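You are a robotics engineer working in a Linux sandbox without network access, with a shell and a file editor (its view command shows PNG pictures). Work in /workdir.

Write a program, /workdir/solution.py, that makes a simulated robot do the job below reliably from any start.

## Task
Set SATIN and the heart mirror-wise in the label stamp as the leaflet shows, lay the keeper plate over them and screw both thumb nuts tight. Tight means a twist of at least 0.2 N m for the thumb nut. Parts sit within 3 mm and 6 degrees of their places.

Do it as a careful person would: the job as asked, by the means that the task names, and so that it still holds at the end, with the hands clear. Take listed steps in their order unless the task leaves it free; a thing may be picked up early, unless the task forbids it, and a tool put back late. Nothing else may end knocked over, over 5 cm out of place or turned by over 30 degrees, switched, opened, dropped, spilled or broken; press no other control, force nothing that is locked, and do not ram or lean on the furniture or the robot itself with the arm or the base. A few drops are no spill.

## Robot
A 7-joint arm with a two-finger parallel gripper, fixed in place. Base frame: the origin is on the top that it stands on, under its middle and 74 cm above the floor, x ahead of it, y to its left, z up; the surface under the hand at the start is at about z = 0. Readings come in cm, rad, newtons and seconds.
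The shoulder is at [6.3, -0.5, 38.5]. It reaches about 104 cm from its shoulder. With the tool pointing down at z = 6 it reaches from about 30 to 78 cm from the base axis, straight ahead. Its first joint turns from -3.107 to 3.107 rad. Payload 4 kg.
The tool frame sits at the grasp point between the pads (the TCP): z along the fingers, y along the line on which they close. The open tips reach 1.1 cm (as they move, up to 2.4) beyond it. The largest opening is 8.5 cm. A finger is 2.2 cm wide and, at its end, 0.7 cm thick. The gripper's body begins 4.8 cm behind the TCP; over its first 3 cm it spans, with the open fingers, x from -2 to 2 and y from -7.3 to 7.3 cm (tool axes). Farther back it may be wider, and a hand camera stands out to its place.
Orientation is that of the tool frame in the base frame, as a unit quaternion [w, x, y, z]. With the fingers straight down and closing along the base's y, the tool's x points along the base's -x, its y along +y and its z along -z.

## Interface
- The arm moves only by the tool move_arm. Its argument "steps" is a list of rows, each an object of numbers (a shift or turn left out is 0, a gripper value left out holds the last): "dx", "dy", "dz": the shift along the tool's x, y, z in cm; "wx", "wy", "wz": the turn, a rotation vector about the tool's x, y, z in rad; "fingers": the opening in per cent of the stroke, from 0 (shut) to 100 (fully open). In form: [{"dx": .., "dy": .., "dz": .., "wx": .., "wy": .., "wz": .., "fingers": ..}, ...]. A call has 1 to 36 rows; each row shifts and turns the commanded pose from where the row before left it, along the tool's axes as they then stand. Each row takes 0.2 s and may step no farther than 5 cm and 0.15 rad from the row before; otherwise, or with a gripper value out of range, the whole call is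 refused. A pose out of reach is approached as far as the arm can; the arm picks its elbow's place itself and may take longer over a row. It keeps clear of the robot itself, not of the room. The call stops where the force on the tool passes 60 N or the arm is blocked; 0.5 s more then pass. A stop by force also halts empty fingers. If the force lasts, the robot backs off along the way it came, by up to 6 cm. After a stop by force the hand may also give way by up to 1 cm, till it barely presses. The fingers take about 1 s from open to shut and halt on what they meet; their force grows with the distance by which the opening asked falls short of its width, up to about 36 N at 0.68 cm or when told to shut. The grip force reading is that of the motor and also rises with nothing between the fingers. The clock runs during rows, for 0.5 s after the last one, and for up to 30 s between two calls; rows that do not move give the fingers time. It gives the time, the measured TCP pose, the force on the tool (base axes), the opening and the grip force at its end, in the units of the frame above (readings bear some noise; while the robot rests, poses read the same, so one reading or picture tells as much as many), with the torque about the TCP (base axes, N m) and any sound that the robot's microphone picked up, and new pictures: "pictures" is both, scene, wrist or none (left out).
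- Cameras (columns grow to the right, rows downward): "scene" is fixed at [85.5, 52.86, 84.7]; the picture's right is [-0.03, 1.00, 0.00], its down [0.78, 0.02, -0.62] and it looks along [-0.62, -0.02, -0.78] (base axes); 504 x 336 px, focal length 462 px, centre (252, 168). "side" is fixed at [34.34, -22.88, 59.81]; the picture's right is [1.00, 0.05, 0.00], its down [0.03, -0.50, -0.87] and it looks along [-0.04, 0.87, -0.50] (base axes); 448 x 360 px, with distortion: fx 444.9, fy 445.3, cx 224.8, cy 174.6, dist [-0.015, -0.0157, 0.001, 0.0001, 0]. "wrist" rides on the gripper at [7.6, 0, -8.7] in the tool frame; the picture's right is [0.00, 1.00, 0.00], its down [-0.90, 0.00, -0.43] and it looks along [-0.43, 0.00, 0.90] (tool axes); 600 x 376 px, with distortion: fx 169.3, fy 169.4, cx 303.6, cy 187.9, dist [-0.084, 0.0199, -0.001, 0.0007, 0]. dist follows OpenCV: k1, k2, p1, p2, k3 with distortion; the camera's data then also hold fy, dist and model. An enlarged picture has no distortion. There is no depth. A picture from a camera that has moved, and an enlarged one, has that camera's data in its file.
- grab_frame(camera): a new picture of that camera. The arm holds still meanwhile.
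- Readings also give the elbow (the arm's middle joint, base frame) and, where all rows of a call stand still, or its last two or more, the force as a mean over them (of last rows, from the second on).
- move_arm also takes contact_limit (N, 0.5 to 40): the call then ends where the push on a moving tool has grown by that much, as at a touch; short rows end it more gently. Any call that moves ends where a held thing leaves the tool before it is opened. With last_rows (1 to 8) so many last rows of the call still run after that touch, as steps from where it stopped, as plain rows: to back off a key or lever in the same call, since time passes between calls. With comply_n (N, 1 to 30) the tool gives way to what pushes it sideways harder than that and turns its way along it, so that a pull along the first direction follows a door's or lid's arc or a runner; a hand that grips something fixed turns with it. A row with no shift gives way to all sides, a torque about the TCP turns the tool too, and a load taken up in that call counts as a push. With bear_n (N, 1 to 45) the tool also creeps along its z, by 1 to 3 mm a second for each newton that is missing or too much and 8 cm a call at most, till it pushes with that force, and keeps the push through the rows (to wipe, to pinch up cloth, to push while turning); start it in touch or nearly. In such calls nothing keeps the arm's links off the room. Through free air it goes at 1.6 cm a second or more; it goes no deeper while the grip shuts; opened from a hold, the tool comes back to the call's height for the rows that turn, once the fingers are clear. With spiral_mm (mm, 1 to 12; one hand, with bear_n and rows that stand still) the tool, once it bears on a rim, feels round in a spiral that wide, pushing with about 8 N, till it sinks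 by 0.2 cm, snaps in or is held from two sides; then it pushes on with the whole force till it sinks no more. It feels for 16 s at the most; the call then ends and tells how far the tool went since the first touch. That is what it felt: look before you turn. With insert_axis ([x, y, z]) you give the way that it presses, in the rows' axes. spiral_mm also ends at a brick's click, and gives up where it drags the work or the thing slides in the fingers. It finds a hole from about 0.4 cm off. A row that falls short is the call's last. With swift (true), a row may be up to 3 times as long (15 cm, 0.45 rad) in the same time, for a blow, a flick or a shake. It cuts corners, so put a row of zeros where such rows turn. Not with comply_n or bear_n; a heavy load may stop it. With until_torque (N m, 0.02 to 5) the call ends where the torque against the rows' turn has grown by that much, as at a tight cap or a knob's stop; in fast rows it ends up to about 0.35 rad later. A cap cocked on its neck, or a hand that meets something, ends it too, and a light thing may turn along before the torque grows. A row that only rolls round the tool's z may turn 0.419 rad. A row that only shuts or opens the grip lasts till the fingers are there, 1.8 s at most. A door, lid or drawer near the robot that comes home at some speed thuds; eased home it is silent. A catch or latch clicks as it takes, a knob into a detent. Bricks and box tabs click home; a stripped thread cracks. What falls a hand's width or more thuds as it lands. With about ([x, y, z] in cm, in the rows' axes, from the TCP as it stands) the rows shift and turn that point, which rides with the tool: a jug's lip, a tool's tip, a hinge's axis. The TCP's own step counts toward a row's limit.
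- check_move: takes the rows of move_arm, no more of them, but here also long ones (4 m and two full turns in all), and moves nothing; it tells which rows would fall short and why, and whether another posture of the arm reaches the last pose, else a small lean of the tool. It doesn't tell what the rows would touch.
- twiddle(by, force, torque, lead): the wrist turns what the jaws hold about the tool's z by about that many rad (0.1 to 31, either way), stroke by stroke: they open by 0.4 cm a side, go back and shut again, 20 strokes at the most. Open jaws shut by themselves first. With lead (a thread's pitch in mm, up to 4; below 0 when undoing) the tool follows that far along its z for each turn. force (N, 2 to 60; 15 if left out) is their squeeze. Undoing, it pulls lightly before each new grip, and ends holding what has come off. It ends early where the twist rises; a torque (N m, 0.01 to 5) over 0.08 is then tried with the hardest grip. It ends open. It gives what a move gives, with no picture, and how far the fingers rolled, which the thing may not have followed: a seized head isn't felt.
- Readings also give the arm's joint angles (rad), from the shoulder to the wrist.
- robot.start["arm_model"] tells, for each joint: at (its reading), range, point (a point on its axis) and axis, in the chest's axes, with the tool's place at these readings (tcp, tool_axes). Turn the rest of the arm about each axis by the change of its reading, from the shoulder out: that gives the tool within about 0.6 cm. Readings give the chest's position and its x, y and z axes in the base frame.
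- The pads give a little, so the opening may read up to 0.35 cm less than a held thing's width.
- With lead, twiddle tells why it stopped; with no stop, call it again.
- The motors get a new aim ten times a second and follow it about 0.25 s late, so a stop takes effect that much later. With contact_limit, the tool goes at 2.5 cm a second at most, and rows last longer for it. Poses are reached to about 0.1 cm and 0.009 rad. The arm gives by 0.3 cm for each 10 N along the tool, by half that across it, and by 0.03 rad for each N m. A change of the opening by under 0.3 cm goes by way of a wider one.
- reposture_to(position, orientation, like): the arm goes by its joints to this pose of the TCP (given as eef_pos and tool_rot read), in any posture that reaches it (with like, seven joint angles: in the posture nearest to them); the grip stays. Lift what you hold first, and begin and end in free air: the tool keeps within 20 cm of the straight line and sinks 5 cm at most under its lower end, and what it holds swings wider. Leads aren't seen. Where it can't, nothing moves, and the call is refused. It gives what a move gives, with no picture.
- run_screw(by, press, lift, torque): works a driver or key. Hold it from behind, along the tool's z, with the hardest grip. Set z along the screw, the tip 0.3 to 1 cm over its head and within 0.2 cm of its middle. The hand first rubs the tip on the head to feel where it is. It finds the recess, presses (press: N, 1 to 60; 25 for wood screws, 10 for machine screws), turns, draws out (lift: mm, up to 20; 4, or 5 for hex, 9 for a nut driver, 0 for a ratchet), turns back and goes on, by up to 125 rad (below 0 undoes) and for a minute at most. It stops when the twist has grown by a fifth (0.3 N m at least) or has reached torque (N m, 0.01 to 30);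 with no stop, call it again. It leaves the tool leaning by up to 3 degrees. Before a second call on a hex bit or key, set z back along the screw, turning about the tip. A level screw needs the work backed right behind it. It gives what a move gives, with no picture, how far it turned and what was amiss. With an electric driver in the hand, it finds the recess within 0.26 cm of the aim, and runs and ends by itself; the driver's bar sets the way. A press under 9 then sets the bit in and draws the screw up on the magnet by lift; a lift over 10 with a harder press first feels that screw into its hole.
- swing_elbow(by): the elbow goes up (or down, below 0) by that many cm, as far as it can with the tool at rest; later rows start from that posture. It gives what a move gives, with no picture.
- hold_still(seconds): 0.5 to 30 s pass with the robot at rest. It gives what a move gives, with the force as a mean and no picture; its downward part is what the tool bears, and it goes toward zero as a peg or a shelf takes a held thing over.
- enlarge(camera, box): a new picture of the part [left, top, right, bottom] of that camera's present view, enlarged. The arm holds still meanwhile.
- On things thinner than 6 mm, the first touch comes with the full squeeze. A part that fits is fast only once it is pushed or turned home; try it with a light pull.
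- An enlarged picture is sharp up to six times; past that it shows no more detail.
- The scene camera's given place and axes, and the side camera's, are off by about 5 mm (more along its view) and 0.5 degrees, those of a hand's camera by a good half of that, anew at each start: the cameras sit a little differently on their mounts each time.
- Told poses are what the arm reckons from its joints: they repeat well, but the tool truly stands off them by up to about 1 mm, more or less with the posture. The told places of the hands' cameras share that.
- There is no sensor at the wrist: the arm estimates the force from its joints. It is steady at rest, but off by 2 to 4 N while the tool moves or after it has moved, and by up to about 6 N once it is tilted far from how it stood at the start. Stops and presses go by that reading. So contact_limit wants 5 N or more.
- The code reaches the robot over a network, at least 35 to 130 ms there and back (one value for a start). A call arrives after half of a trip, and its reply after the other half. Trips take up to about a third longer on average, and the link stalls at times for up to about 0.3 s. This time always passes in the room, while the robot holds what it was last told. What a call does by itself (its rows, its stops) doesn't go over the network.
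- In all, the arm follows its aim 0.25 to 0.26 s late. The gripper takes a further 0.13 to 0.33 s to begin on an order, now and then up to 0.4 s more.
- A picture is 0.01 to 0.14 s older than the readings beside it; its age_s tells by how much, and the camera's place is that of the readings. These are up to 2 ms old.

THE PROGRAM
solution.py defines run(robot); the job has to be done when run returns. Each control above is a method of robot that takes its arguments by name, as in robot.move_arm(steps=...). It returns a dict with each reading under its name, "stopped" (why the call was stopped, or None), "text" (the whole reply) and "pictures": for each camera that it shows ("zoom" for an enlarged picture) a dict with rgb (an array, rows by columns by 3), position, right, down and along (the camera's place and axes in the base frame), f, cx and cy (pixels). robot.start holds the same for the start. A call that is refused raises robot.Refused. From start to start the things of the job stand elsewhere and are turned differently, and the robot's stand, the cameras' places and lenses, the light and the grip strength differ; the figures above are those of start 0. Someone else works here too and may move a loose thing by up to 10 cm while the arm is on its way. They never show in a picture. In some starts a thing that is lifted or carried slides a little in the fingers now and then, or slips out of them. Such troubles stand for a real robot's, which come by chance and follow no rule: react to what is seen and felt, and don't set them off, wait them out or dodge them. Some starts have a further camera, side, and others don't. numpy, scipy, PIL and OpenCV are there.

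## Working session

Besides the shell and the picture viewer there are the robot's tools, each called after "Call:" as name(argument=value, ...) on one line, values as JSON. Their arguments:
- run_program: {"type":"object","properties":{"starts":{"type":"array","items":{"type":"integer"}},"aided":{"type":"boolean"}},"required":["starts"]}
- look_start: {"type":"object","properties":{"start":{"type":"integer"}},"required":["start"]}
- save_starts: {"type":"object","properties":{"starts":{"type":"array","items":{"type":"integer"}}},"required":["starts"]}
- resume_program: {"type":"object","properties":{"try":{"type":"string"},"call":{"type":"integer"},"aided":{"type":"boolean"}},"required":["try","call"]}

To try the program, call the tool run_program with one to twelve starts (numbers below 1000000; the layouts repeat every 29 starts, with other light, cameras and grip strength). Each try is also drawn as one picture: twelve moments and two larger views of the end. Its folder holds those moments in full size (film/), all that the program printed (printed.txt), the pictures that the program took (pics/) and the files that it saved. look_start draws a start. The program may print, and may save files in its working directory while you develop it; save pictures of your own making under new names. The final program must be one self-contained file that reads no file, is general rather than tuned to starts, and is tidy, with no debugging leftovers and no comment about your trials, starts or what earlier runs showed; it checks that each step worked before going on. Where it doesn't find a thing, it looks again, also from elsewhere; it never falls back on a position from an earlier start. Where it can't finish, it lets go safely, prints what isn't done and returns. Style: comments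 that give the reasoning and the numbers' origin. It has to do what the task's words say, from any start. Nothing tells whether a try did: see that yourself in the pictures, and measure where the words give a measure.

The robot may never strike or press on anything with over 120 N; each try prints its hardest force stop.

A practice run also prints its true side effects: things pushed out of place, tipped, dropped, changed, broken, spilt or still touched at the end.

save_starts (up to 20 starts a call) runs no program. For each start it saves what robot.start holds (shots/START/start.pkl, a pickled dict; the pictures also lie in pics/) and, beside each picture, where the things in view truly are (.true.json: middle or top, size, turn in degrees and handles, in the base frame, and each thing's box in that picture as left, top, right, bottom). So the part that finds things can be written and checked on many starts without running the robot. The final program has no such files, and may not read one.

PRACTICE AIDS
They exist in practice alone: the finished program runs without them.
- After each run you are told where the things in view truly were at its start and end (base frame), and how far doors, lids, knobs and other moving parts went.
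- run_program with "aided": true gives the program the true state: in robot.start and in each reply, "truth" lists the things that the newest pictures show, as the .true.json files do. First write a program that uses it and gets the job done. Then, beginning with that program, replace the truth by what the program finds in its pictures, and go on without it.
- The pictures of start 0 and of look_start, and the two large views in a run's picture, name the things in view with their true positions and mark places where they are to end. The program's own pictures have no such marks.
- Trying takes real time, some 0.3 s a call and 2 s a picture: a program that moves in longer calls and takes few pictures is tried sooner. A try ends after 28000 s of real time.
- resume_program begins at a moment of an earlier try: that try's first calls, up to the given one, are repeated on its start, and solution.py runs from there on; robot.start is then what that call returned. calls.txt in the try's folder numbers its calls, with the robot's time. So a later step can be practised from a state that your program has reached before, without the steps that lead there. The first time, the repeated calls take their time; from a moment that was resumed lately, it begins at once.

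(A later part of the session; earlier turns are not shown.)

```bash
cd /workdir; cat src/h_search.py src/i_grips.py
```

```text
# ---------------------------------------------------------------- searching for the parts

WANTED = {HOLDER: 1, KEEPER: 1, BLOCK: len(WORD), NUT: 2}
BORNE_OUT = 0.55     # true fits have a support of 0.7 and more, false ones under 0.45
STILL_THERE = 0.45   # a part that is where it is expected needs less


class Search:
    """Finds the board and the parts, and finds a part again when it isn't where it was."""

    def __init__(self, bench):
        self.bench, self.arm = bench, bench.arm
        self.calibrated = False
        self.failures = 0   # surveys that left something missing

    @property
    def anything_fell(self):
        return any(not part.sure for part in self.bench.parts)

    def above(self):
        """The side to look from: straight above or, after a failed survey, where the glare differs."""
        return Z + 0.3 * bool(self.failures) * rot(Z * 2.1 * self.failures) @ X

    def find_board(self):
        bench, arm = self.bench, self.arm
        views = [View(picture, told_camera(picture), moved_boxes(arm.tool, hand_screens(arm.width)))
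                 for name, picture in arm.robot.start["pictures"].items() if name != "side"]
        board, mark = find_board(views)
        for bearing in (0.0, 0.8, -0.8, 1.6):
            if mark > 0.35:
                break
            bench.go(arm.cartesian(bearing, 40, 45, 0, -0.5, 0))
            views.append(bench.picture())
            board, mark = find_board(views)
        if mark < 0.3:
            raise Stuck("the kit's board is nowhere to be seen")
        bench.board = board

    def tiles(self, places):
        """Pictures from above of the areas round these points of the board."""
        views = [self.bench.look(apply(self.bench.board, (x, y, 0)), 17, 34, self.above()) for x, y in places]
        return [view for view in views if view is not None]

    def missing(self, kind):
        return WANTED[kind] - sum(part.sure for part in self.bench.of(kind))

    def survey(self):
        """Looks over the board, then round it, until all parts are known."""
        bench = self.bench
        rounds = ([(-27, -3), (-27, -21), (0, -21), (0, -3), (27, -3), (27, -21)],
                  [(40, -12), (14, -12), (14, -32), (-14, -32), (-14, -12), (-40, -12), (-36, 14), (36, 14)],
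                  [(-45, -30), (-25, -45), (0, -45), (25, -45), (45, -30), (50, 5), (-50, 5)])
        for places in rounds:
            views = self.tiles(places)
            if not bench.parts:
                bench.board = fit_board(bench.board, views)
            self.collect(views)
            if not any(self.missing(kind) for kind in WANTED):
                return
        lacking = ", ".join(f"{self.missing(kind)} {kind.name}" for kind in WANTED if self.missing(kind))
        self.failures += 1
        # What is missing may be hidden by a part that is no longer where it was last seen.
        bench.doubt(bench.board[:3, 3], np.inf)
        raise (Mishap if self.failures < 3 else Stuck)(f"could not find {lacking}")

    def guesses(self, kind, views):
        """Poses at which these pictures may show a part of that kind, the likeliest first."""
        bench, board = self.bench, self.bench.board
        if kind is HOLDER:
            found = spot_plates(bench.holder.shape if bench.of(HOLDER) else HOLDER.shape, [HOLDER.rest], views, board)
        elif kind is KEEPER:
            found = spot_plates(KEEPER.shape, [REST_HEIGHT + KEEPER_THICK, KEEPER_THICK], views, board)
        elif kind is BLOCK:
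            # From straight above only a block's two shoulders are brass, which gives a mark of 0.08.
            found = spot_patches(views, board, [self.stray(BLOCK, view) for view in views], 0.03)
        else:
            levels = [0.0] + [part.pose[2, 3] - BOARD_TOP for part in bench.of(KEEPER) if part.seat is not None]
            found = spot_nuts(views, board, levels)[:WANTED[NUT] + 2]
            found += spot_patches(views, board, [self.stray(NUT, view) for view in views], 0.03)
        return [T for _, T in found]

    def stray(self, kind, view):
        """The pixels of a view that may show a block or a nut that isn't accounted for."""
        if kind is NUT:
            return stray_steel(view, self.bench.known())
        return stray_brass(view, [solid for part in self.bench.of(BLOCK) if part.sure and part is not self.bench.held
                                  for solid in part.solids])

    def collect(self, views):
        """Takes a close look at whatever in these pictures may be a missing part."""
        bench = self.bench
        for view in views:
            view.screens += leaflet_boxes(bench.board)  # it shows pictures of the parts
        for kind in WANTED:
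            looked = []
            for guess in self.guesses(kind, views) if views and self.missing(kind) else ():
                if not self.missing(kind) or len(looked) > self.missing(kind) + 6:
                    break
                middle = apply(guess, kind.middle)
                # A small part may have fallen onto the holder; nothing else lies on top of others.
                others = [part for part in bench.parts if part.sure and not (
                    part.kind in (HOLDER, KEEPER) and kind in (BLOCK, NUT) and self.anything_fell)]
                if (distance_to([solid for part in others for solid in part.solids], middle[None])[0] > 0.6
                        and all(np.linalg.norm(middle - other) > 1.5 for other in looked)):
                    looked.append(middle)
                    self.note(self.examine(kind, guess))

    def note(self, found):
        """Enters a part in the bench's list, as a new one or as one that had gone astray."""
        bench = self.bench
        if found is None:
            return None
        same = [part for part in bench.of(found.kind) if part.seat is None]
        # The same letter or the same place settles it; else it is the nearest of the lost ones.
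        match = [part for part in same if found.glyph and part.glyph == found.glyph]
        match = match or [part for part in same if part.sure and np.linalg.norm(part.middle - found.middle) < 1.2]
        match = match or [part for part in same if not part.sure and not (found.glyph and part.glyph)]
        if match:
            part = min(match, key=lambda part: gap(part.pose, found.pose))
            part.pose, part.glyph, part.sure = found.pose, found.glyph, True
        elif len(bench.of(found.kind)) < WANTED[found.kind]:
            part = found
            bench.parts.append(part)
        else:
            return None
        if part.kind is HOLDER:
            bench.place_holder(part.pose)
        if part.kind is KEEPER and not bench.rests and part.pose[2, 3] > BOARD_TOP + REST_HEIGHT:
            bench.rests = [(part.pose @ shift(x, 0, -KEEPER_THICK - REST_HEIGHT / 2), vec(0.55, 3.8, REST_HEIGHT / 2))
                           for x in (-5.2, 5.2)]
        return part

    def examine(self, kind, guess):
        """The part of that kind that a close look finds near the guessed pose, or None."""
        if kind is HOLDER:
            T = self.examine_holder(guess)
        elif kind is KEEPER:
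            T = self.examine_keeper(guess)
        else:
            return self.examine_small(kind, apply(guess, kind.middle))
        return None if T is None else Part(kind, T)

    def possible(self, kind, T):
        """Whether a part can lie like this: on something, and not inside anything."""
        middle, lowest = apply(T, kind.middle), apply(T, kind.hull)[:, 2].min()
        floors = self.bench.floors(middle)
        inside = distance_to(self.bench.known(), middle[None])[0] < (0.1 if kind is KEEPER else 0.4)
        return min(floors) - 0.5 < lowest < max(floors) + 1.3 and not inside

    def side_views(self, point, radius, distance):
        sides = [Z + 0.7 * rot(Z * (a + self.failures)) @ self.arm.outward(point) for a in (-2.0, 2.0)]
        views = [self.bench.look(point, radius, distance, side) for side in sides]
        return [view for view in views if view is not None]

    def examine_keeper(self, guess):
        point = apply(guess, KEEPER.middle)
        view = self.bench.look(point, 10.5, 23, self.above())
        if view is None:
            return None
        T, mark = fit_level(KEEPER.shape, flat(*guess[:3, 3], yaw_of(guess)), view, 1.5)
        # Leaning by 0.1 rad it still gets a support of 0.6 from above; lying level, 0.8 and more.
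        if mark > 0.75 and self.possible(KEEPER, T):
            return T
        if mark < 0.3:
            return None
        point = apply(T, KEEPER.middle)
        views = [view] + self.side_views(point, 11, 25)
        T, mark = fit_tumbled(KEEPER, T, views, point, functools.partial(self.possible, KEEPER))
        return T if mark > BORNE_OUT else None

    def examine_small(self, kind, point):
        """A block or nut that stands flat shows its pose from above; else it takes more views."""
        bench = self.bench
        for _ in range(2):
            view = bench.look(point, 4, 19, self.above())
            if view is None:
                return None
            if kind is NUT:
                T, mark = fit_flat_nut(view, point, bench.floors(point))
                if mark > BORNE_OUT and self.possible(NUT, T):
                    return Part(NUT, T)
            pixel = patch_middle(view, self.stray(kind, view), point)
            if pixel is None:
                return None
            point, before = view.on_plane(pixel, point[2])[0], point
            if np.linalg.norm(point - before) < 1.5:  # else the picture may cut it off
                break
        if kind is BLOCK:
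            T, glyph, mark = fit_upright_block(view, pixel, bench.floors(point))
            if mark > BORNE_OUT and self.possible(BLOCK, T):
                return Part(BLOCK, T, glyph)
        views, pixels = [view], [pixel]
        for side in self.side_views(point, 5.5, 20):
            pixel = patch_middle(side, self.stray(kind, side), point)
            if pixel is not None:
                views, pixels = views + [side], pixels + [pixel]
        if len(views) < 2:
            return None
        for view in views:
            view.screens += grown(bench.known(), -0.15)
        T, mark = fit_tumbled(kind, None, views, crossing(views, pixels), functools.partial(self.possible, kind))
        if mark < (BORNE_OUT if kind is BLOCK else STILL_THERE):  # steel on a grey board has fainter edges
            return None
        if not on_board(bench.board, point, 3):
            tops = clutter_near(point, views, bench.board, moved_boxes(T, kind.solids))
            bench.clutter += [box((x, y, z / 2), (0.2, 0.2, z / 2)) for x, y, z in tops[::3]]
        if kind is NUT:
            # Its spin is free; with y level, the fingers can close along it.
            return Part(NUT, T @ turn(Z * np.arctan2(T[2, 1], T[2, 0])))
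        glyph, read, match = read_glyph(T, views[0]) if T[2, 2] > 0.98 else (None, T, 0)
        return Part(BLOCK, read, glyph) if match > 0.7 else Part(BLOCK, T)

    def examine_holder(self, guess):
        """Views of both long sides tell which is the front. The first time, they and a view
        along the holder also tell where the camera truly sits on the hand."""
        bench, arm = self.bench, self.arm
        toward = guess[:3, 0] * np.sign(-guess[:3, 0] @ arm.outward(guess[:3, 3]))
        shape, views, seen = bench.holder.shape if bench.of(HOLDER) else HOLDER.shape, [], []
        for side in (guess[:3, 1], -guess[:3, 1], toward)[:2 if self.calibrated else 3]:
            view = bench.look(guess[:3, 3], 9, 22, Z + 0.5 * side)
            if view is None:
                continue
            rises = (0,) if self.calibrated else (-0.6, -0.2, 0.2, 0.6, 1.0)
            T, mark = fit_level(shape, guess, view, 2.0, spread=TIPPED, rises=rises)
            if mark > STILL_THERE:
                views.append(view)
                seen.append(fit(shape, T, [view], LOOSE, (0.1, 0.06, 0.05)))
            elif not views:
                return None
        if len(views) < 2:
            return None
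        tilted = not on_board(bench.board, apply(seen[0], HOLDER.hull)).all()
        mount, T = calibrate(arm.mount, shape, views, seen, tilted)
        if not self.calibrated:
            arm.mount, self.calibrated = mount, True
        for view in views:
            view.camera = view.tool @ mount
        contrasts = [[print_contrast(option, view) for view in views] for option in (T, T @ HALF_TURN)]
        # Plain steel gives under 1 and the print over 3; a side that wasn't seen counts as between.
        front, back = (max([c for c in side if c is not None], default=1.7) for side in contrasts)
        return T if front >= back else T @ HALF_TURN

    def locate(self, part):
        """Makes sure of where a loose part is: there, else nearby, else anywhere."""
        bench = self.bench
        part.sure = False
        self.note(self.examine(part.kind, part.pose))
        if not part.sure:
            x, y, _ = apply(inv(bench.board), part.middle)
            self.collect(self.tiles([(x, min(y, 3))]))
        if not part.sure:
            self.survey()


# ---------------------------------------------------------------- choosing grips

STAND_OFF = 6.5   # from this far back the camera sees a part whole, between the open fingers
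NUT_GRIP = 0.75   # the fingertips' height on a nut: they stay 0.2 cm over the glyphs when it is down
EASY_RANGE = (36.0, 60.0)   # distances from the first axis at which the hand can take any roll and lean


class Grip:
    """A way to hold a part. In the part's frame: the line on which the pads close, the way the
    fingers point, and the point midway between their tips."""

    def __init__(self, closing, approach, tips, width, cost=0.0):
        self.closing, self.width, self.cost = closing, width, cost
        self.tool = pose(np.c_[np.cross(closing, approach), closing, approach], tips - tip_reach(width) * approach)


class Plan:
    """A grip, how to take it, and the pose to which the part then goes."""

    def __init__(self, grip, askew, opening, cost):
        self.grip, self.askew, self.opening, self.cost = grip, askew, opening, cost
        self.target = None

    def tool_at(self, part):
        """A hand that comes askew turns the part into line as it closes."""
        about = pose(p=part.middle)
        return about @ turn(Z * self.askew) @ inv(about) @ part.pose @ self.grip.tool


def leaning_grips(kind, leans):
    """Grips round the middle of a part, with the hand leaning about the line of closing."""
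    if kind is BLOCK:
        lines, depths = [(Y, BLOCK_DEPTH), (X, BLOCK_WIDTH)], (0.6, 0.25, -0.1, -0.45)
        anchors = [vec(x, 0, SHOULDER / 2) for x in (0, -0.55, 0.55)]
    elif kind is NUT:
        lines = [(rot(Z * a) @ Y, 2 * NUT_RADIUS) for a in np.arange(6) * np.pi / 6]
        anchors, depths = [Z * 1.0], (0.6, 0.25, -0.1)
    elif kind is KEEPER:
        lines, anchors, depths = [(Y, 2 * KEEPER_HALF[1])], [Z * -KEEPER_THICK / 2], (0.8, 0.45, 0.12, -0.15)
    else:
        lines, depths = [(Y, 2 * BASE_HALF[1])], (0.35, 0.0)
        anchors = [vec(x, 0, -BASE_THICK / 2) for x in (0, -1.5, 1.5)]
    grips = []
    for (line, width), side, lean, anchor in itertools.product(lines, (1, -1), leans, anchors):
        approach = rot(line * lean) @ -Z
        # A grip may be set off from the middle along the pads, but not across them.
        for rank, depth in enumerate(depths if anchor @ line == 0 else ()):
            cost = 0.12 * rank ** 2 + 0.5 * abs(anchor[0])
            grips.append(Grip(side * line, approach, anchor + depth * approach, width, cost))
    return grips


def seating_options(part, seat):
    """Pairs of a grip and the seats that the part may take with it."""
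    if part.kind is KEEPER:
        return [(grip, [seat, seat @ HALF_TURN]) for grip in leaning_grips(KEEPER, np.arange(-6, 7) * 0.12)]
    if part.kind is NUT:
        turns = [turn(Z * a) for a in np.arange(12) * np.pi / 6]
        return [(Grip(T[:3, 1], -Z, Z * NUT_GRIP, 2 * NUT_RADIUS), [seat @ T for T in turns]) for T in turns]
    # The fingertips stay 0.2 cm over the rails. A finger is wider than a block, so it is set
    # off to the side where the row is still empty.
    ways = [np.eye(4), HALF_TURN] if part.glyph in SAME_UPSIDE_DOWN else [np.eye(4)]
    return [(Grip(side * Y, -Z, apply(way, (-0.55, 0, RAIL_TOP + 0.23)), BLOCK_DEPTH), [seat @ way])
            for way in ways for side in (1, -1)]


class Planner:
    """Chooses grips that the arm reaches and that keep the hand clear of everything else."""

    def __init__(self, bench):
        self.bench, self.arm = bench, bench.arm

    def picking(self, part, grip, askew, others):
        """The plan for taking this grip, or None."""
        bench, arm = self.bench, self.arm
        plan = Plan(grip, askew, None, grip.cost + 6 * askew ** 2 + (askew != 0))
        T = plan.tool_at(part)
        way = [T @ shift(z=-back) for back in (0, 0.7, 1.5, 2.5, 4, STAND_OFF)]
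        if T[2, 2] > -0.4 or not all(arm.reaches(P) for P in (T, way[-1], shift(z=5) @ T)):
            return None
        if bench.room([T], grip.width, others) < 0.1:
            return None
        for spare, cost in ((1.4 + 3 * abs(askew), 0.0), (0.7 + 2.5 * abs(askew), 0.3)):
            plan.opening = min(grip.width + spare, FULL_OPENING)
            room = bench.room(way, plan.opening, others + part.solids)
            if room > 0.1:
                plan.cost += cost + arm.strain(T) + 2 * max(0.3 - room, 0)
                return plan
        return None

    def placing(self, grip, target, others):
        """The cost of setting a part down at a pose with this grip; infinite if it can't be."""
        bench, arm = self.bench, self.arm
        T = target @ grip.tool
        way = [T, shift(z=1.5) @ T, shift(z=3) @ T, shift(z=5.5) @ T]
        if T[2, 2] > -0.4 or not (arm.reaches(T) and arm.reaches(way[-1])):
            return np.inf
        clear = all(bench.room(way, width, others) > 0.08 for width in (grip.width, min(grip.width + 1, FULL_OPENING)))
        return arm.strain(T) if clear else np.inf

    def cheapest(self, part, options, askews=(0.0,)):
        """The best plan among pairs of a grip and a function that lists its targets with their costs."""
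        others = self.bench.furniture() + self.bench.solids(without=[part])
        plans = [(self.picking(part, grip, askew, others), targets) for grip, targets in options for askew in askews]
        best, best_cost = None, np.inf
        for plan, targets in sorted((item for item in plans if item[0]), key=lambda item: item[0].cost):
            if plan.cost >= best_cost:
                break
            for extra, target in targets(plan.grip):
                if plan.cost + extra + self.arm.strain(target @ plan.grip.tool) < best_cost:
                    cost = plan.cost + extra + self.placing(plan.grip, target, others)
                    if cost < best_cost:
                        best, best_cost, plan.target = plan, cost, target
        return best

    def to_seat(self, part, seat):
        """A plan that takes the part straight to its seat in the holder, or None."""
        holder = self.bench.holder.pose
        return self.cheapest(part, [(grip, lambda _, seats=seats: [(0, holder @ seat) for seat in seats])
                                    for grip, seats in seating_options(part, seat)]) if part.upright else None

    def free_spots(self, part):
        """A few places on the board, in easy reach and with room all round, near the part first."""
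        bench = self.bench
        size = np.linalg.norm(part.kind.hull[:, :2], axis=1).max()
        grid = np.mgrid[-36:37:1.5, -29:LEAFLET_FOOT - 5 - size:1.5].reshape(2, -1).T
        spots = apply(bench.board, np.c_[grid, np.zeros(len(grid))])
        spots = spots[on_board(bench.board, spots, size + 2)]
        room = distance_to(bench.solids(without=[part]) + bench.rests, spots + Z) - size
        radius = self.arm.radius(spots)
        marks = (np.minimum(room, 6) - 0.02 * np.linalg.norm(spots - part.middle, axis=1)
                 - 0.5 * np.abs(radius - np.clip(radius, *EASY_RANGE)))
        chosen = []
        for i in np.argsort(-marks):
            if len(chosen) < 3 and room[i] > 0.8 and all(np.linalg.norm(spots[i] - spot) > 8 for spot in chosen):
                chosen.append(spots[i])
        return chosen

    def resting_targets(self, part, grip, spots):
        """Poses at which a part held by this grip can be left at the spots, with their costs.
        Up to 0.35 rad from upright a block or nut drops onto its foot (it tips at 0.53). One that
        can't be stood up in one go is laid on its side, where the next grip is easier."""
        tilts = [(0.0, 0.0)]
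        if part.kind in (BLOCK, NUT):
            tilts += [(side * tilt, cost) for side in (1, -1) for tilt, cost in ((0.18, 0.5), (0.35, 1.5), (np.pi / 2, 6))]
        targets = []
        for (tilt, cost), (rank, spot) in itertools.product(tilts, enumerate(spots)):
            attitude = rot(grip.closing * tilt)
            tool = attitude @ grip.tool[:3, :3]
            if tool[2, 2] > -0.4:
                continue
            for yaw in np.arange(12) * np.pi / 6:
                R = rot(Z * yaw) @ attitude
                x, y, _ = spot - R @ part.kind.middle
                targets.append((cost + 0.3 * rank, pose(R, (x, y, BOARD_TOP - (part.kind.hull @ R[2]).min()))))
        return targets

    def to_free_spot(self, part):
        """A plan that takes the part to where it can be gripped anew, or None."""
        spots = self.free_spots(part)
        leans = np.arange(-6, 7) * 0.175 if part.upright else np.arange(-18, 18) * 0.175
        options = [(grip, lambda grip: self.resting_targets(part, grip, spots))
                   for grip in leaning_grips(part.kind, leans)]
        return self.cheapest(part, options) or self.cheapest(part, options, (-0.45, -0.22, 0.22, 0.45))

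    def place_to_leave(self, part, grip):
        """Where the part in the hand is most easily put down, or None."""
        others = self.bench.furniture() + self.bench.solids()
        targets = [(extra + self.placing(grip, target, others), target)
                   for extra, target in self.resting_targets(part, grip, self.free_spots(part))]
        cost, target = min(targets, key=lambda item: item[0], default=(np.inf, None))
        return target if cost < np.inf else None

    def workable(self, T, margin):
        """Whether a holder at this pose lies on the board with both studs where the hand, pointing
        straight down, reaches them and can turn all the way round without meeting the leaflet."""
        board = self.bench.board
        studs = apply(T, [(-STUD_X, 0, 0), (STUD_X, 0, 0)])
        radius = self.arm.radius(studs)
        return (on_board(board, apply(T, HOLDER.hull[:8]), margin - 1.2).all()
                and radius.min() > 28 + margin and radius.max() < 70 - margin
                and apply(inv(board), studs)[:, 1].max() < LEAFLET_FOOT - 4.5 - margin)

    def to_workplace(self):
        """A plan that moves the holder as little as it takes to make it workable, or None."""
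        bench, holder = self.bench, self.bench.holder
        others = bench.solids(without=[holder]) + bench.rests
        grid = np.mgrid[-9:9.1:1.0, -3.5:3.6:1.75].reshape(2, -1).T
        footprint = np.c_[grid, np.zeros(len(grid))]
        moves = sorted(itertools.product(range(-24, 25), range(-24, 25), np.arange(-4, 5) * 0.2),
                       key=lambda m: np.hypot(m[0], m[1]) + 8 * abs(m[2]))
        targets = []
        for dx, dy, spin in moves:
            T = flat(*(holder.pose[:2, 3] + (dx, dy)), BOARD_TOP + HOLDER.rest, yaw_of(holder.pose) + spin)
            if self.workable(T, 1.5) and distance_to(others, apply(T, footprint)).min() > 2.2:
                targets.append((0.05 * len(targets), T))
                if len(targets) == 12:
                    break
        grips = leaning_grips(HOLDER, np.arange(-4, 5) * 0.15)
        return self.cheapest(holder, [(grip, lambda _: targets) for grip in grips])
```

```bash
cd /workdir; cat src/j_handling.py; sed -n 1,230p src/k_job.py
```

```text
# ---------------------------------------------------------------- taking up and putting down

class Handler:
    """Takes parts up and puts them down, and checks each time that it worked."""

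    def __init__(self, bench, planner):
        self.bench, self.arm, self.planner = bench, bench.arm, planner
        self.grip = None   # the grip on the held part

    def confirm(self, part):
        """A last look at a part before the hand closes in on it."""
        bench = self.bench
        view = bench.picture(part.middle, part.kind.frame)
        spread = LEVEL if part.pose[2, 2] > 0.9995 else vec(0.2, 0.2, 0.2, 0.02, 0.02, 0.02)
        T, mark = fit_level(part.shape, part.pose, view, 1.0, bench.solids(without=[part]), spread)
        if mark < STILL_THERE or gap(part.pose, T) > 0.5:
            part.sure = False
            raise Mishap(f"the {part} is no longer where it was")
        part.pose = T
        bench.place_holder(bench.holder.pose)

    def pick(self, part, plan):
        bench, arm = self.bench, self.arm
        bench.go(plan.tool_at(part) @ shift(z=-STAND_OFF), plan.opening)
        self.confirm(part)
        T = plan.tool_at(part)
        arm.follow([T @ shift(z=-4)])
        touched = arm.feel_to(T) and gap(arm.tool, T) > 0.25
        if not touched:
            arm.settle(T, vec(0.1, 0.1, 0.1, 0.02, 0.02, 0.02), tries=2)
            arm.grip(0)
        # The pads give, so the opening reads up to 0.35 cm under the true width.
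        if touched or not -0.4 < arm.width - plan.grip.width < 0.25:
            bench.doubt(part.middle, 8)
            arm.grip(plan.opening)
            arm.follow([T @ shift(z=-STAND_OFF)])
            raise Mishap(f"the fingers {'met something on the way to' if touched else 'missed'} the {part}")
        # The pads have centred the part between them and turned it parallel to them.
        slid = (inv(arm.tool) @ T)[:3, 3] * (1, 0, 1)
        bench.hold(part, pose(p=slid) @ inv(plan.grip.tool))
        self.grip = plan.grip
        arm.rise(1.5 if part.kind is HOLDER else 4.5)
        bench.check_hold()

    def measure_grip(self):
        """Sees how the part lies in the hand, where it can only slide and turn along the pads.
        Returns the picture, or None if the part doesn't show as it should."""
        bench, part = self.bench, self.bench.held
        view = self.arm.picture(part.middle, part.kind.frame)
        shape, T = part.kind.shape, view.tool @ bench.in_hand
        line = np.abs(self.grip.closing)
        firm = np.r_[0.1 + 0.05 * line, 0.012 + 0.02 * line]
        loose = np.r_[0.5 - 0.35 * line, 0.012 + 0.15 * line]
        kept = fit(shape, snap(shape, T, view, 0.25), [view], firm, prior=T)
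        slid = snap(shape, T, view, 1.0, [self.grip.closing * a for a in np.arange(-5, 6) * 0.07])
        slid = fit(shape, slid, [view], loose, (0.25, 0.2, 0.15, 0.1, 0.06, 0.04, 0.03))
        # A freer fit always finds a little more support, so it has to win clearly.
        marks = support(shape, kept, [view]), support(shape, slid, [view]) - 0.07
        if max(marks) < 0.35:
            return None
        part.pose = kept if marks[0] >= marks[1] else slid
        bench.in_hand = inv(view.tool) @ part.pose
        view.screens += part.solids
        return view

    def let_go(self):
        self.bench.held = None
        self.arm.grip(min(self.grip.width + 1, FULL_OPENING))

    def put_down(self, target):
        """Lowers the held part onto the board and leaves it there, to be looked at anew."""
        bench, arm, part = self.bench, self.arm, self.bench.held
        bench.go(shift(z=1.5 if part.kind is HOLDER else 3.5) @ target @ inv(bench.in_hand))
        if part.kind is not HOLDER:
            self.measure_grip()
        T = target @ inv(bench.in_hand)
        if arm.feel_to(shift(z=1) @ T) and arm.tool[2, 3] > T[2, 3] + 2:
            bench.doubt(target[:3, 3], 12)
            raise Mishap(f"something lies where the {part} was to go")
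        arm.feel_to(shift(z=-0.25) @ T, 0.2)
        bench.check_hold()
        self.let_go()
        part.pose, part.sure = target, False
        arm.rise(5.5)

    def bring_in(self, part):
        """Sets a part upright on a free spot, or at least where the next grip can do that."""
        plan = self.planner.to_free_spot(part)
        if plan is None:
            self.bench.doubt(part.middle, 8)
            raise Mishap(f"the {part} lies where the hand can't take it")
        self.pick(part, plan)
        self.put_down(plan.target)

    def empty_hand(self):
        target = self.planner.place_to_leave(self.bench.held, self.grip)
        if target is None:
            raise Mishap(f"there is no room to put the {self.bench.held} down")
        self.put_down(target)


# ---------------------------------------------------------------- the job

KEEPER_SEAT = shift(z=SHOULDER + KEEPER_THICK)
NUT_SEATS = [shift(x, 0, SHOULDER + KEEPER_THICK) for x in (STUD_X, -STUD_X)]
# The slot is 0.24 cm longer than the row, so each block is within 0.12 cm of its place even
# with the whole row pushed up to the right end.
BLOCK_SEATS = [shift(x=SLOT_HALF[0] - 0.02 - BLOCK_WIDTH * (k + 0.5)) for k in range(len(WORD))]
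THREAD_PITCH = 0.125   # as on any 8 mm stud
THREAD_START = 0.75    # a nut slips over the stud's plain tip and meets the thread this far over its seat
RUN_DOWN = 34.0        # rad: this leaves a nut 0.07 cm short of its seat
TIGHT = 0.3            # N m: half as much again as asked, since the torque is only an estimate
PATIENCE = 14          # steps in a row that may bring the job no further
ON_HOLDER = vec(0.5, 0.5, 0.1, 0.005, 0.005, 0.1)   # how far the holder may be from where it was last seen


class Job:
    def __init__(self, robot):
        self.arm = Arm(robot)
        self.bench = Bench(self.arm)
        self.search = Search(self.bench)
        self.planner = Planner(self.bench)
        self.handler = Handler(self.bench, self.planner)
        self.unchecked = False   # whether what is built in has to be looked at again

    # ---- bringing a part to its seat

    def see_holder(self, point):
        """Measures the holder anew from where the hand is, in a picture round the point."""
        bench = self.bench
        view = bench.picture(point, 9)
        T, mark = fit_level(bench.holder.shape, bench.holder.pose, view, 0.8, spread=ON_HOLDER)
        if mark < STILL_THERE:
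            bench.holder.sure = False
            raise Mishap("the holder is no longer where it was")
        bench.place_holder(T)
        return view

    def sight(self):
        """Measures the held part and the holder from one camera pose, so that the errors of the
        camera and of the arm drop out of their relative pose."""
        bench = self.bench
        close = self.handler.measure_grip()
        if close is None:
            raise Mishap(f"the {bench.held} doesn't show in the fingers as it should")
        wide = self.see_holder(0.4 * bench.held.middle + 0.6 * bench.holder.pose[:3, 3])
        bench.place_holder(fit(bench.holder.shape, bench.holder.pose, [wide, close],
                               vec(0.1, 0.1, 0.1, 0.003, 0.003, 0.01), (0.06, 0.04, 0.03)))

    def tool_for(self, seat, offset=(0, 0, 0)):
        """The tool pose that puts the held part at an offset, in the holder's axes, from a seat."""
        return self.bench.holder.pose @ shift(*offset) @ seat @ inv(self.bench.in_hand)

    def height_over(self, seat):
        return (inv(self.bench.holder.pose) @ self.arm.tool @ self.bench.in_hand)[2, 3] - seat[2, 3]

    def line_up(self, seat, offsets):
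        """Carries the held part to each of the offsets from its seat and takes a sight there."""
        bench, arm = self.bench, self.arm
        for i, offset in enumerate(offsets):
            if i == 0:
                bench.go(self.tool_for(seat, offset))
            else:
                arm.follow([self.tool_for(seat, (*offset[:2], self.height_over(seat)))])
                bench.check_hold()
                touched = arm.feel_to(self.tool_for(seat, offset))
                bench.check_hold()
                if touched:
                    raise Mishap(f"the {bench.held} met something on its way down")
            self.sight()
            T = self.tool_for(seat)
            # The pads are soft, so they may graze what stands beside the seat.
            if not arm.reaches(T) or bench.room([T], self.handler.grip.width, bench.solids()) < -0.1:
                raise Mishap(f"the {bench.held} has slid too far in the fingers")

    def lower(self, seat, along, rim, home, within):
        """Lowers the held part past the rim of its seat until it lands, at about the height home.
        If it lands on the rim, it feels round for the way in."""
        bench, arm = self.bench, self.arm
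        arm.settle(self.tool_for(seat, (along, 0, rim + 0.2)), within)
        for spiral_mm in (2, 3, None):
            arm.feel_to(shift(z=home - 0.3 - self.height_over(seat)) @ arm.aim, 0.15)
            bench.check_hold()
            # The height reads up to 0.3 too much; what a part can catch on is 0.55 up or more.
            if self.height_over(seat) < home + 0.42:
                return
            if spiral_mm:
                arm.feel_in(8, spiral_mm)
        raise Mishap(f"the {bench.held} doesn't go into its place")

    def leave(self, seat):
        """Lets go of the part in its seat and lifts the hand clear."""
        part = self.bench.held
        self.handler.let_go()
        self.bench.seat(part, seat)
        self.arm.rise(5.5)

    def set_block(self, seat, last):
        arm = self.arm
        # A block enters clear of its neighbour and then slides up to it, which closes the row.
        # The last one has only the row's play to enter in.
        along = -0.1 if last else -0.35
        self.line_up(seat, [(-0.4, 0, STUD_TOP + 1.4), (-0.4, 0, RAIL_TOP + 0.3)])
        self.lower(seat, along, RAIL_TOP, 0, vec(0.05, 0.025, 0.1, 0.02, 0.02, 0.012))
        if not last:
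            height = self.height_over(seat) + 0.08
            arm.follow([self.tool_for(seat, (along, 0, height))])
            arm.feel_to(self.tool_for(seat, (0.1, 0, height)), 0.1)
        self.leave(seat)

    def lay_keeper(self, seat):
        bench, rim = self.bench, STUD_TOP - SHOULDER
        # Right over the holder the plate hides it, so the sights are taken from beside it.
        others = bench.furniture() + bench.solids()
        poses = {y: self.tool_for(seat, (0, y, rim + 1.2)) for y in (-5, 5)}
        y = max(poses, key=lambda y: self.arm.reaches(poses[y]) + 0.01 * bench.room([poses[y]], FULL_OPENING, others))
        self.line_up(seat, [(0, y, rim + 1.2), (0, 0.8 * y, rim + 0.6)])
        self.arm.follow([self.tool_for(seat, (0, 0, rim + 0.6))])
        bench.check_hold()
        self.lower(seat, 0, rim, 0, vec(0.04, 0.04, 0.1, 0.02, 0.02, 0.005))
        self.leave(seat)

    def put_nut_on(self, seat):
        rim, nut = STUD_TOP - seat[2, 3], self.bench.held
        self.line_up(seat, [(0, 0, rim + 2.5), (0, 0, rim + 0.4)])
        self.lower(seat, 0, rim, THREAD_START, vec(0.03, 0.03, 0.1, 0.02, 0.02, 0.1))
        nut.turned, nut.tight = 0.0, 0
        self.leave(shift(z=THREAD_START) @ seat)

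    def build_in(self, part, seat):
        """Takes a part to its seat if one grip can do that; else it brings the part within reach."""
        plan = self.planner.to_seat(part, seat)
        if plan is None:
            self.handler.bring_in(part)
            return
        last = seat is BLOCK_SEATS[-1]
        seat = inv(self.bench.holder.pose) @ plan.target   # turned as the grip will take it
        self.handler.pick(part, plan)
        if part.kind is BLOCK:
            self.set_block(seat, last)
        elif part.kind is KEEPER:
            self.lay_keeper(seat)
        else:
            self.put_nut_on(seat)
        self.unchecked = part.kind is not NUT

    # ---- checking what is built in

    def screens_for(self, part):
        """What may hide a part that is built in: the other such parts and the rails."""
        bench = self.bench
        return moved_boxes(bench.holder.pose, HOLDER.shape.boxes[1:]) + [
            solid for other in bench.parts if other.seat is not None and other is not part for solid in other.solids]

    def sits_right(self, part, view):
        """Whether a view shows a block or the keeper plate in its seat, and a block's glyph as it should be."""
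        screens = self.screens_for(part)
        T, mark = fit_level(part.shape, part.pose, view, 0.5, screens, vec(0.3, 0.3, 0.1, 0.03, 0.03, 0.1))
        off = np.abs(twist_between(part.pose, T))
        dbg('   seated', part, round(mark, 2), twist_between(part.pose, T), read_glyph(T, view)[::2] if part.kind is BLOCK else '')
        if part.kind is BLOCK:
            glyph, read, match = read_glyph(T, view)
            if match > 0.8 and (glyph != part.glyph or (read[:3, 1] @ T[:3, 1] < 0 and glyph not in SAME_UPSIDE_DOWN)):
                return False
        # The task allows 0.3 cm and 0.1 rad; along the slot the row's play comes on top of that.
        tilt = 0.08 if part.kind is BLOCK else 0.03
        return mark > STILL_THERE and np.all(off < (0.35, 0.22, 0.3, 0.08, tilt, 0.08))

    def check_seats(self):
        """Looks at the row, or at the keeper plate once that is on. What doesn't sit right as seen
        from either side counts as loose again, and so does all that was set after it."""
        bench = self.bench
        row = sorted((part for part in bench.of(BLOCK) if part.seat is not None), key=lambda part: -part.seat[0, 3])
        suspects = [part for part in bench.of(KEEPER) if part.seat is not None] or row
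        inward = bench.holder.pose[:3, 1] * np.sign(-bench.holder.pose[:3, 1] @ bench.board[:3, 1])
        for side in (inward, -inward, bench.holder.pose[:3, 0]):
            if suspects and bench.go_to_look(bench.holder.middle, 18, Z + 0.4 * side):
                view = self.see_holder(bench.holder.middle)
                if suspects[0].kind is BLOCK:
                    view = bench.picture(np.mean([part.middle for part in suspects], 0), 2 + 0.7 * len(row))
                suspects = [part for part in suspects if not self.sits_right(part, view)]
        self.unchecked = False
        if suspects:
            for part in row[row.index(suspects[0]):] if suspects[0] in row else suspects:
                bench.seat(part, None)
                part.sure = False
            raise Mishap(f"the {suspects[0]} doesn't sit right")

    def nut_gap(self, nut):
        """How far a nut stands over its seat, from where the line of sight to its top passes the
        stud's axis; None if it isn't seen on its stud."""
        bench = self.bench
        self.see_holder(bench.holder.middle)
        view = bench.picture(nut.middle, NUT.frame)
        T, mark = fit_level(NUT.shape, nut.pose, view, 0.8, self.screens_for(nut))
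        eye, top = apply(inv(bench.holder.pose), [view.eye, apply(T, Z * NUT_HEIGHT)]) - nut.seat[:3, 3] * (1, 1, 0)
        ray = top - eye
        nearest = eye - ray * (eye[:2] @ ray[:2]) / (ray[:2] @ ray[:2])
        dbg('   nut gap', round(mark, 2), nearest - Z * (NUT_HEIGHT + NUT_SEATS[0][2, 3]), 'expected', round(nut.seat[2, 3] - NUT_SEATS[0][2, 3], 2), [t['centre'][2] - 6.1 for t in _R.last_truth if 'nut' in t['name'] and np.linalg.norm(t['centre'] - nut.middle) < 2] if hasattr(_R, 'last_truth') else '')
        if mark < STILL_THERE or np.linalg.norm(nearest[:2]) > 0.3:
            return None
        return nearest[2] - NUT_HEIGHT - NUT_SEATS[0][2, 3]

    # ---- the nuts

    def note_turn(self, nut, turned):
        nut.turned = turned
        height = NUT_SEATS[0][2, 3] + max(THREAD_START - THREAD_PITCH * turned / (2 * np.pi), 0)
        self.bench.seat(nut, shift(z=height - nut.seat[2, 3]) @ nut.seat)

    def over_nut(self, nut, grip, roll):
        """The tool pose for turning a nut, right on its stud's axis, with about that roll."""
        poses = [flat(*nut.pose[:3, 3], a) @ grip.tool for a in np.arange(24) * np.pi / 12]
        return min(poses, key=lambda T: abs(self.arm.polar(T)[5] - roll))

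    def turn_nut(self, nut):
        """Takes a nut anew and turns it on, for a minute at most. The plate rests on the blocks,
        between the studs, so one nut alone would lever its far end up: both are first run down to
        just over the plate, and then take short turns by turns."""
        bench, arm = self.bench, self.arm
        grip = Grip(Y, -Z, Z * NUT_GRIP, 2 * NUT_RADIUS)
        seen = None
        for roll in (np.clip(arm.roll, -2, 2), 1.0, -1.0):
            if seen is None:
                bench.go(shift(z=5.5) @ self.over_nut(nut, grip, roll), grip.width + 1)
                seen = self.nut_gap(nut)
        if seen is None and nut.turned < np.pi:
            bench.seat(nut, None)
            nut.sure = False
            raise Mishap("the thumb nut isn't on its stud")
        # The gap is seen to about 0.15 cm. A much larger one than expected means that turns were lost.
```

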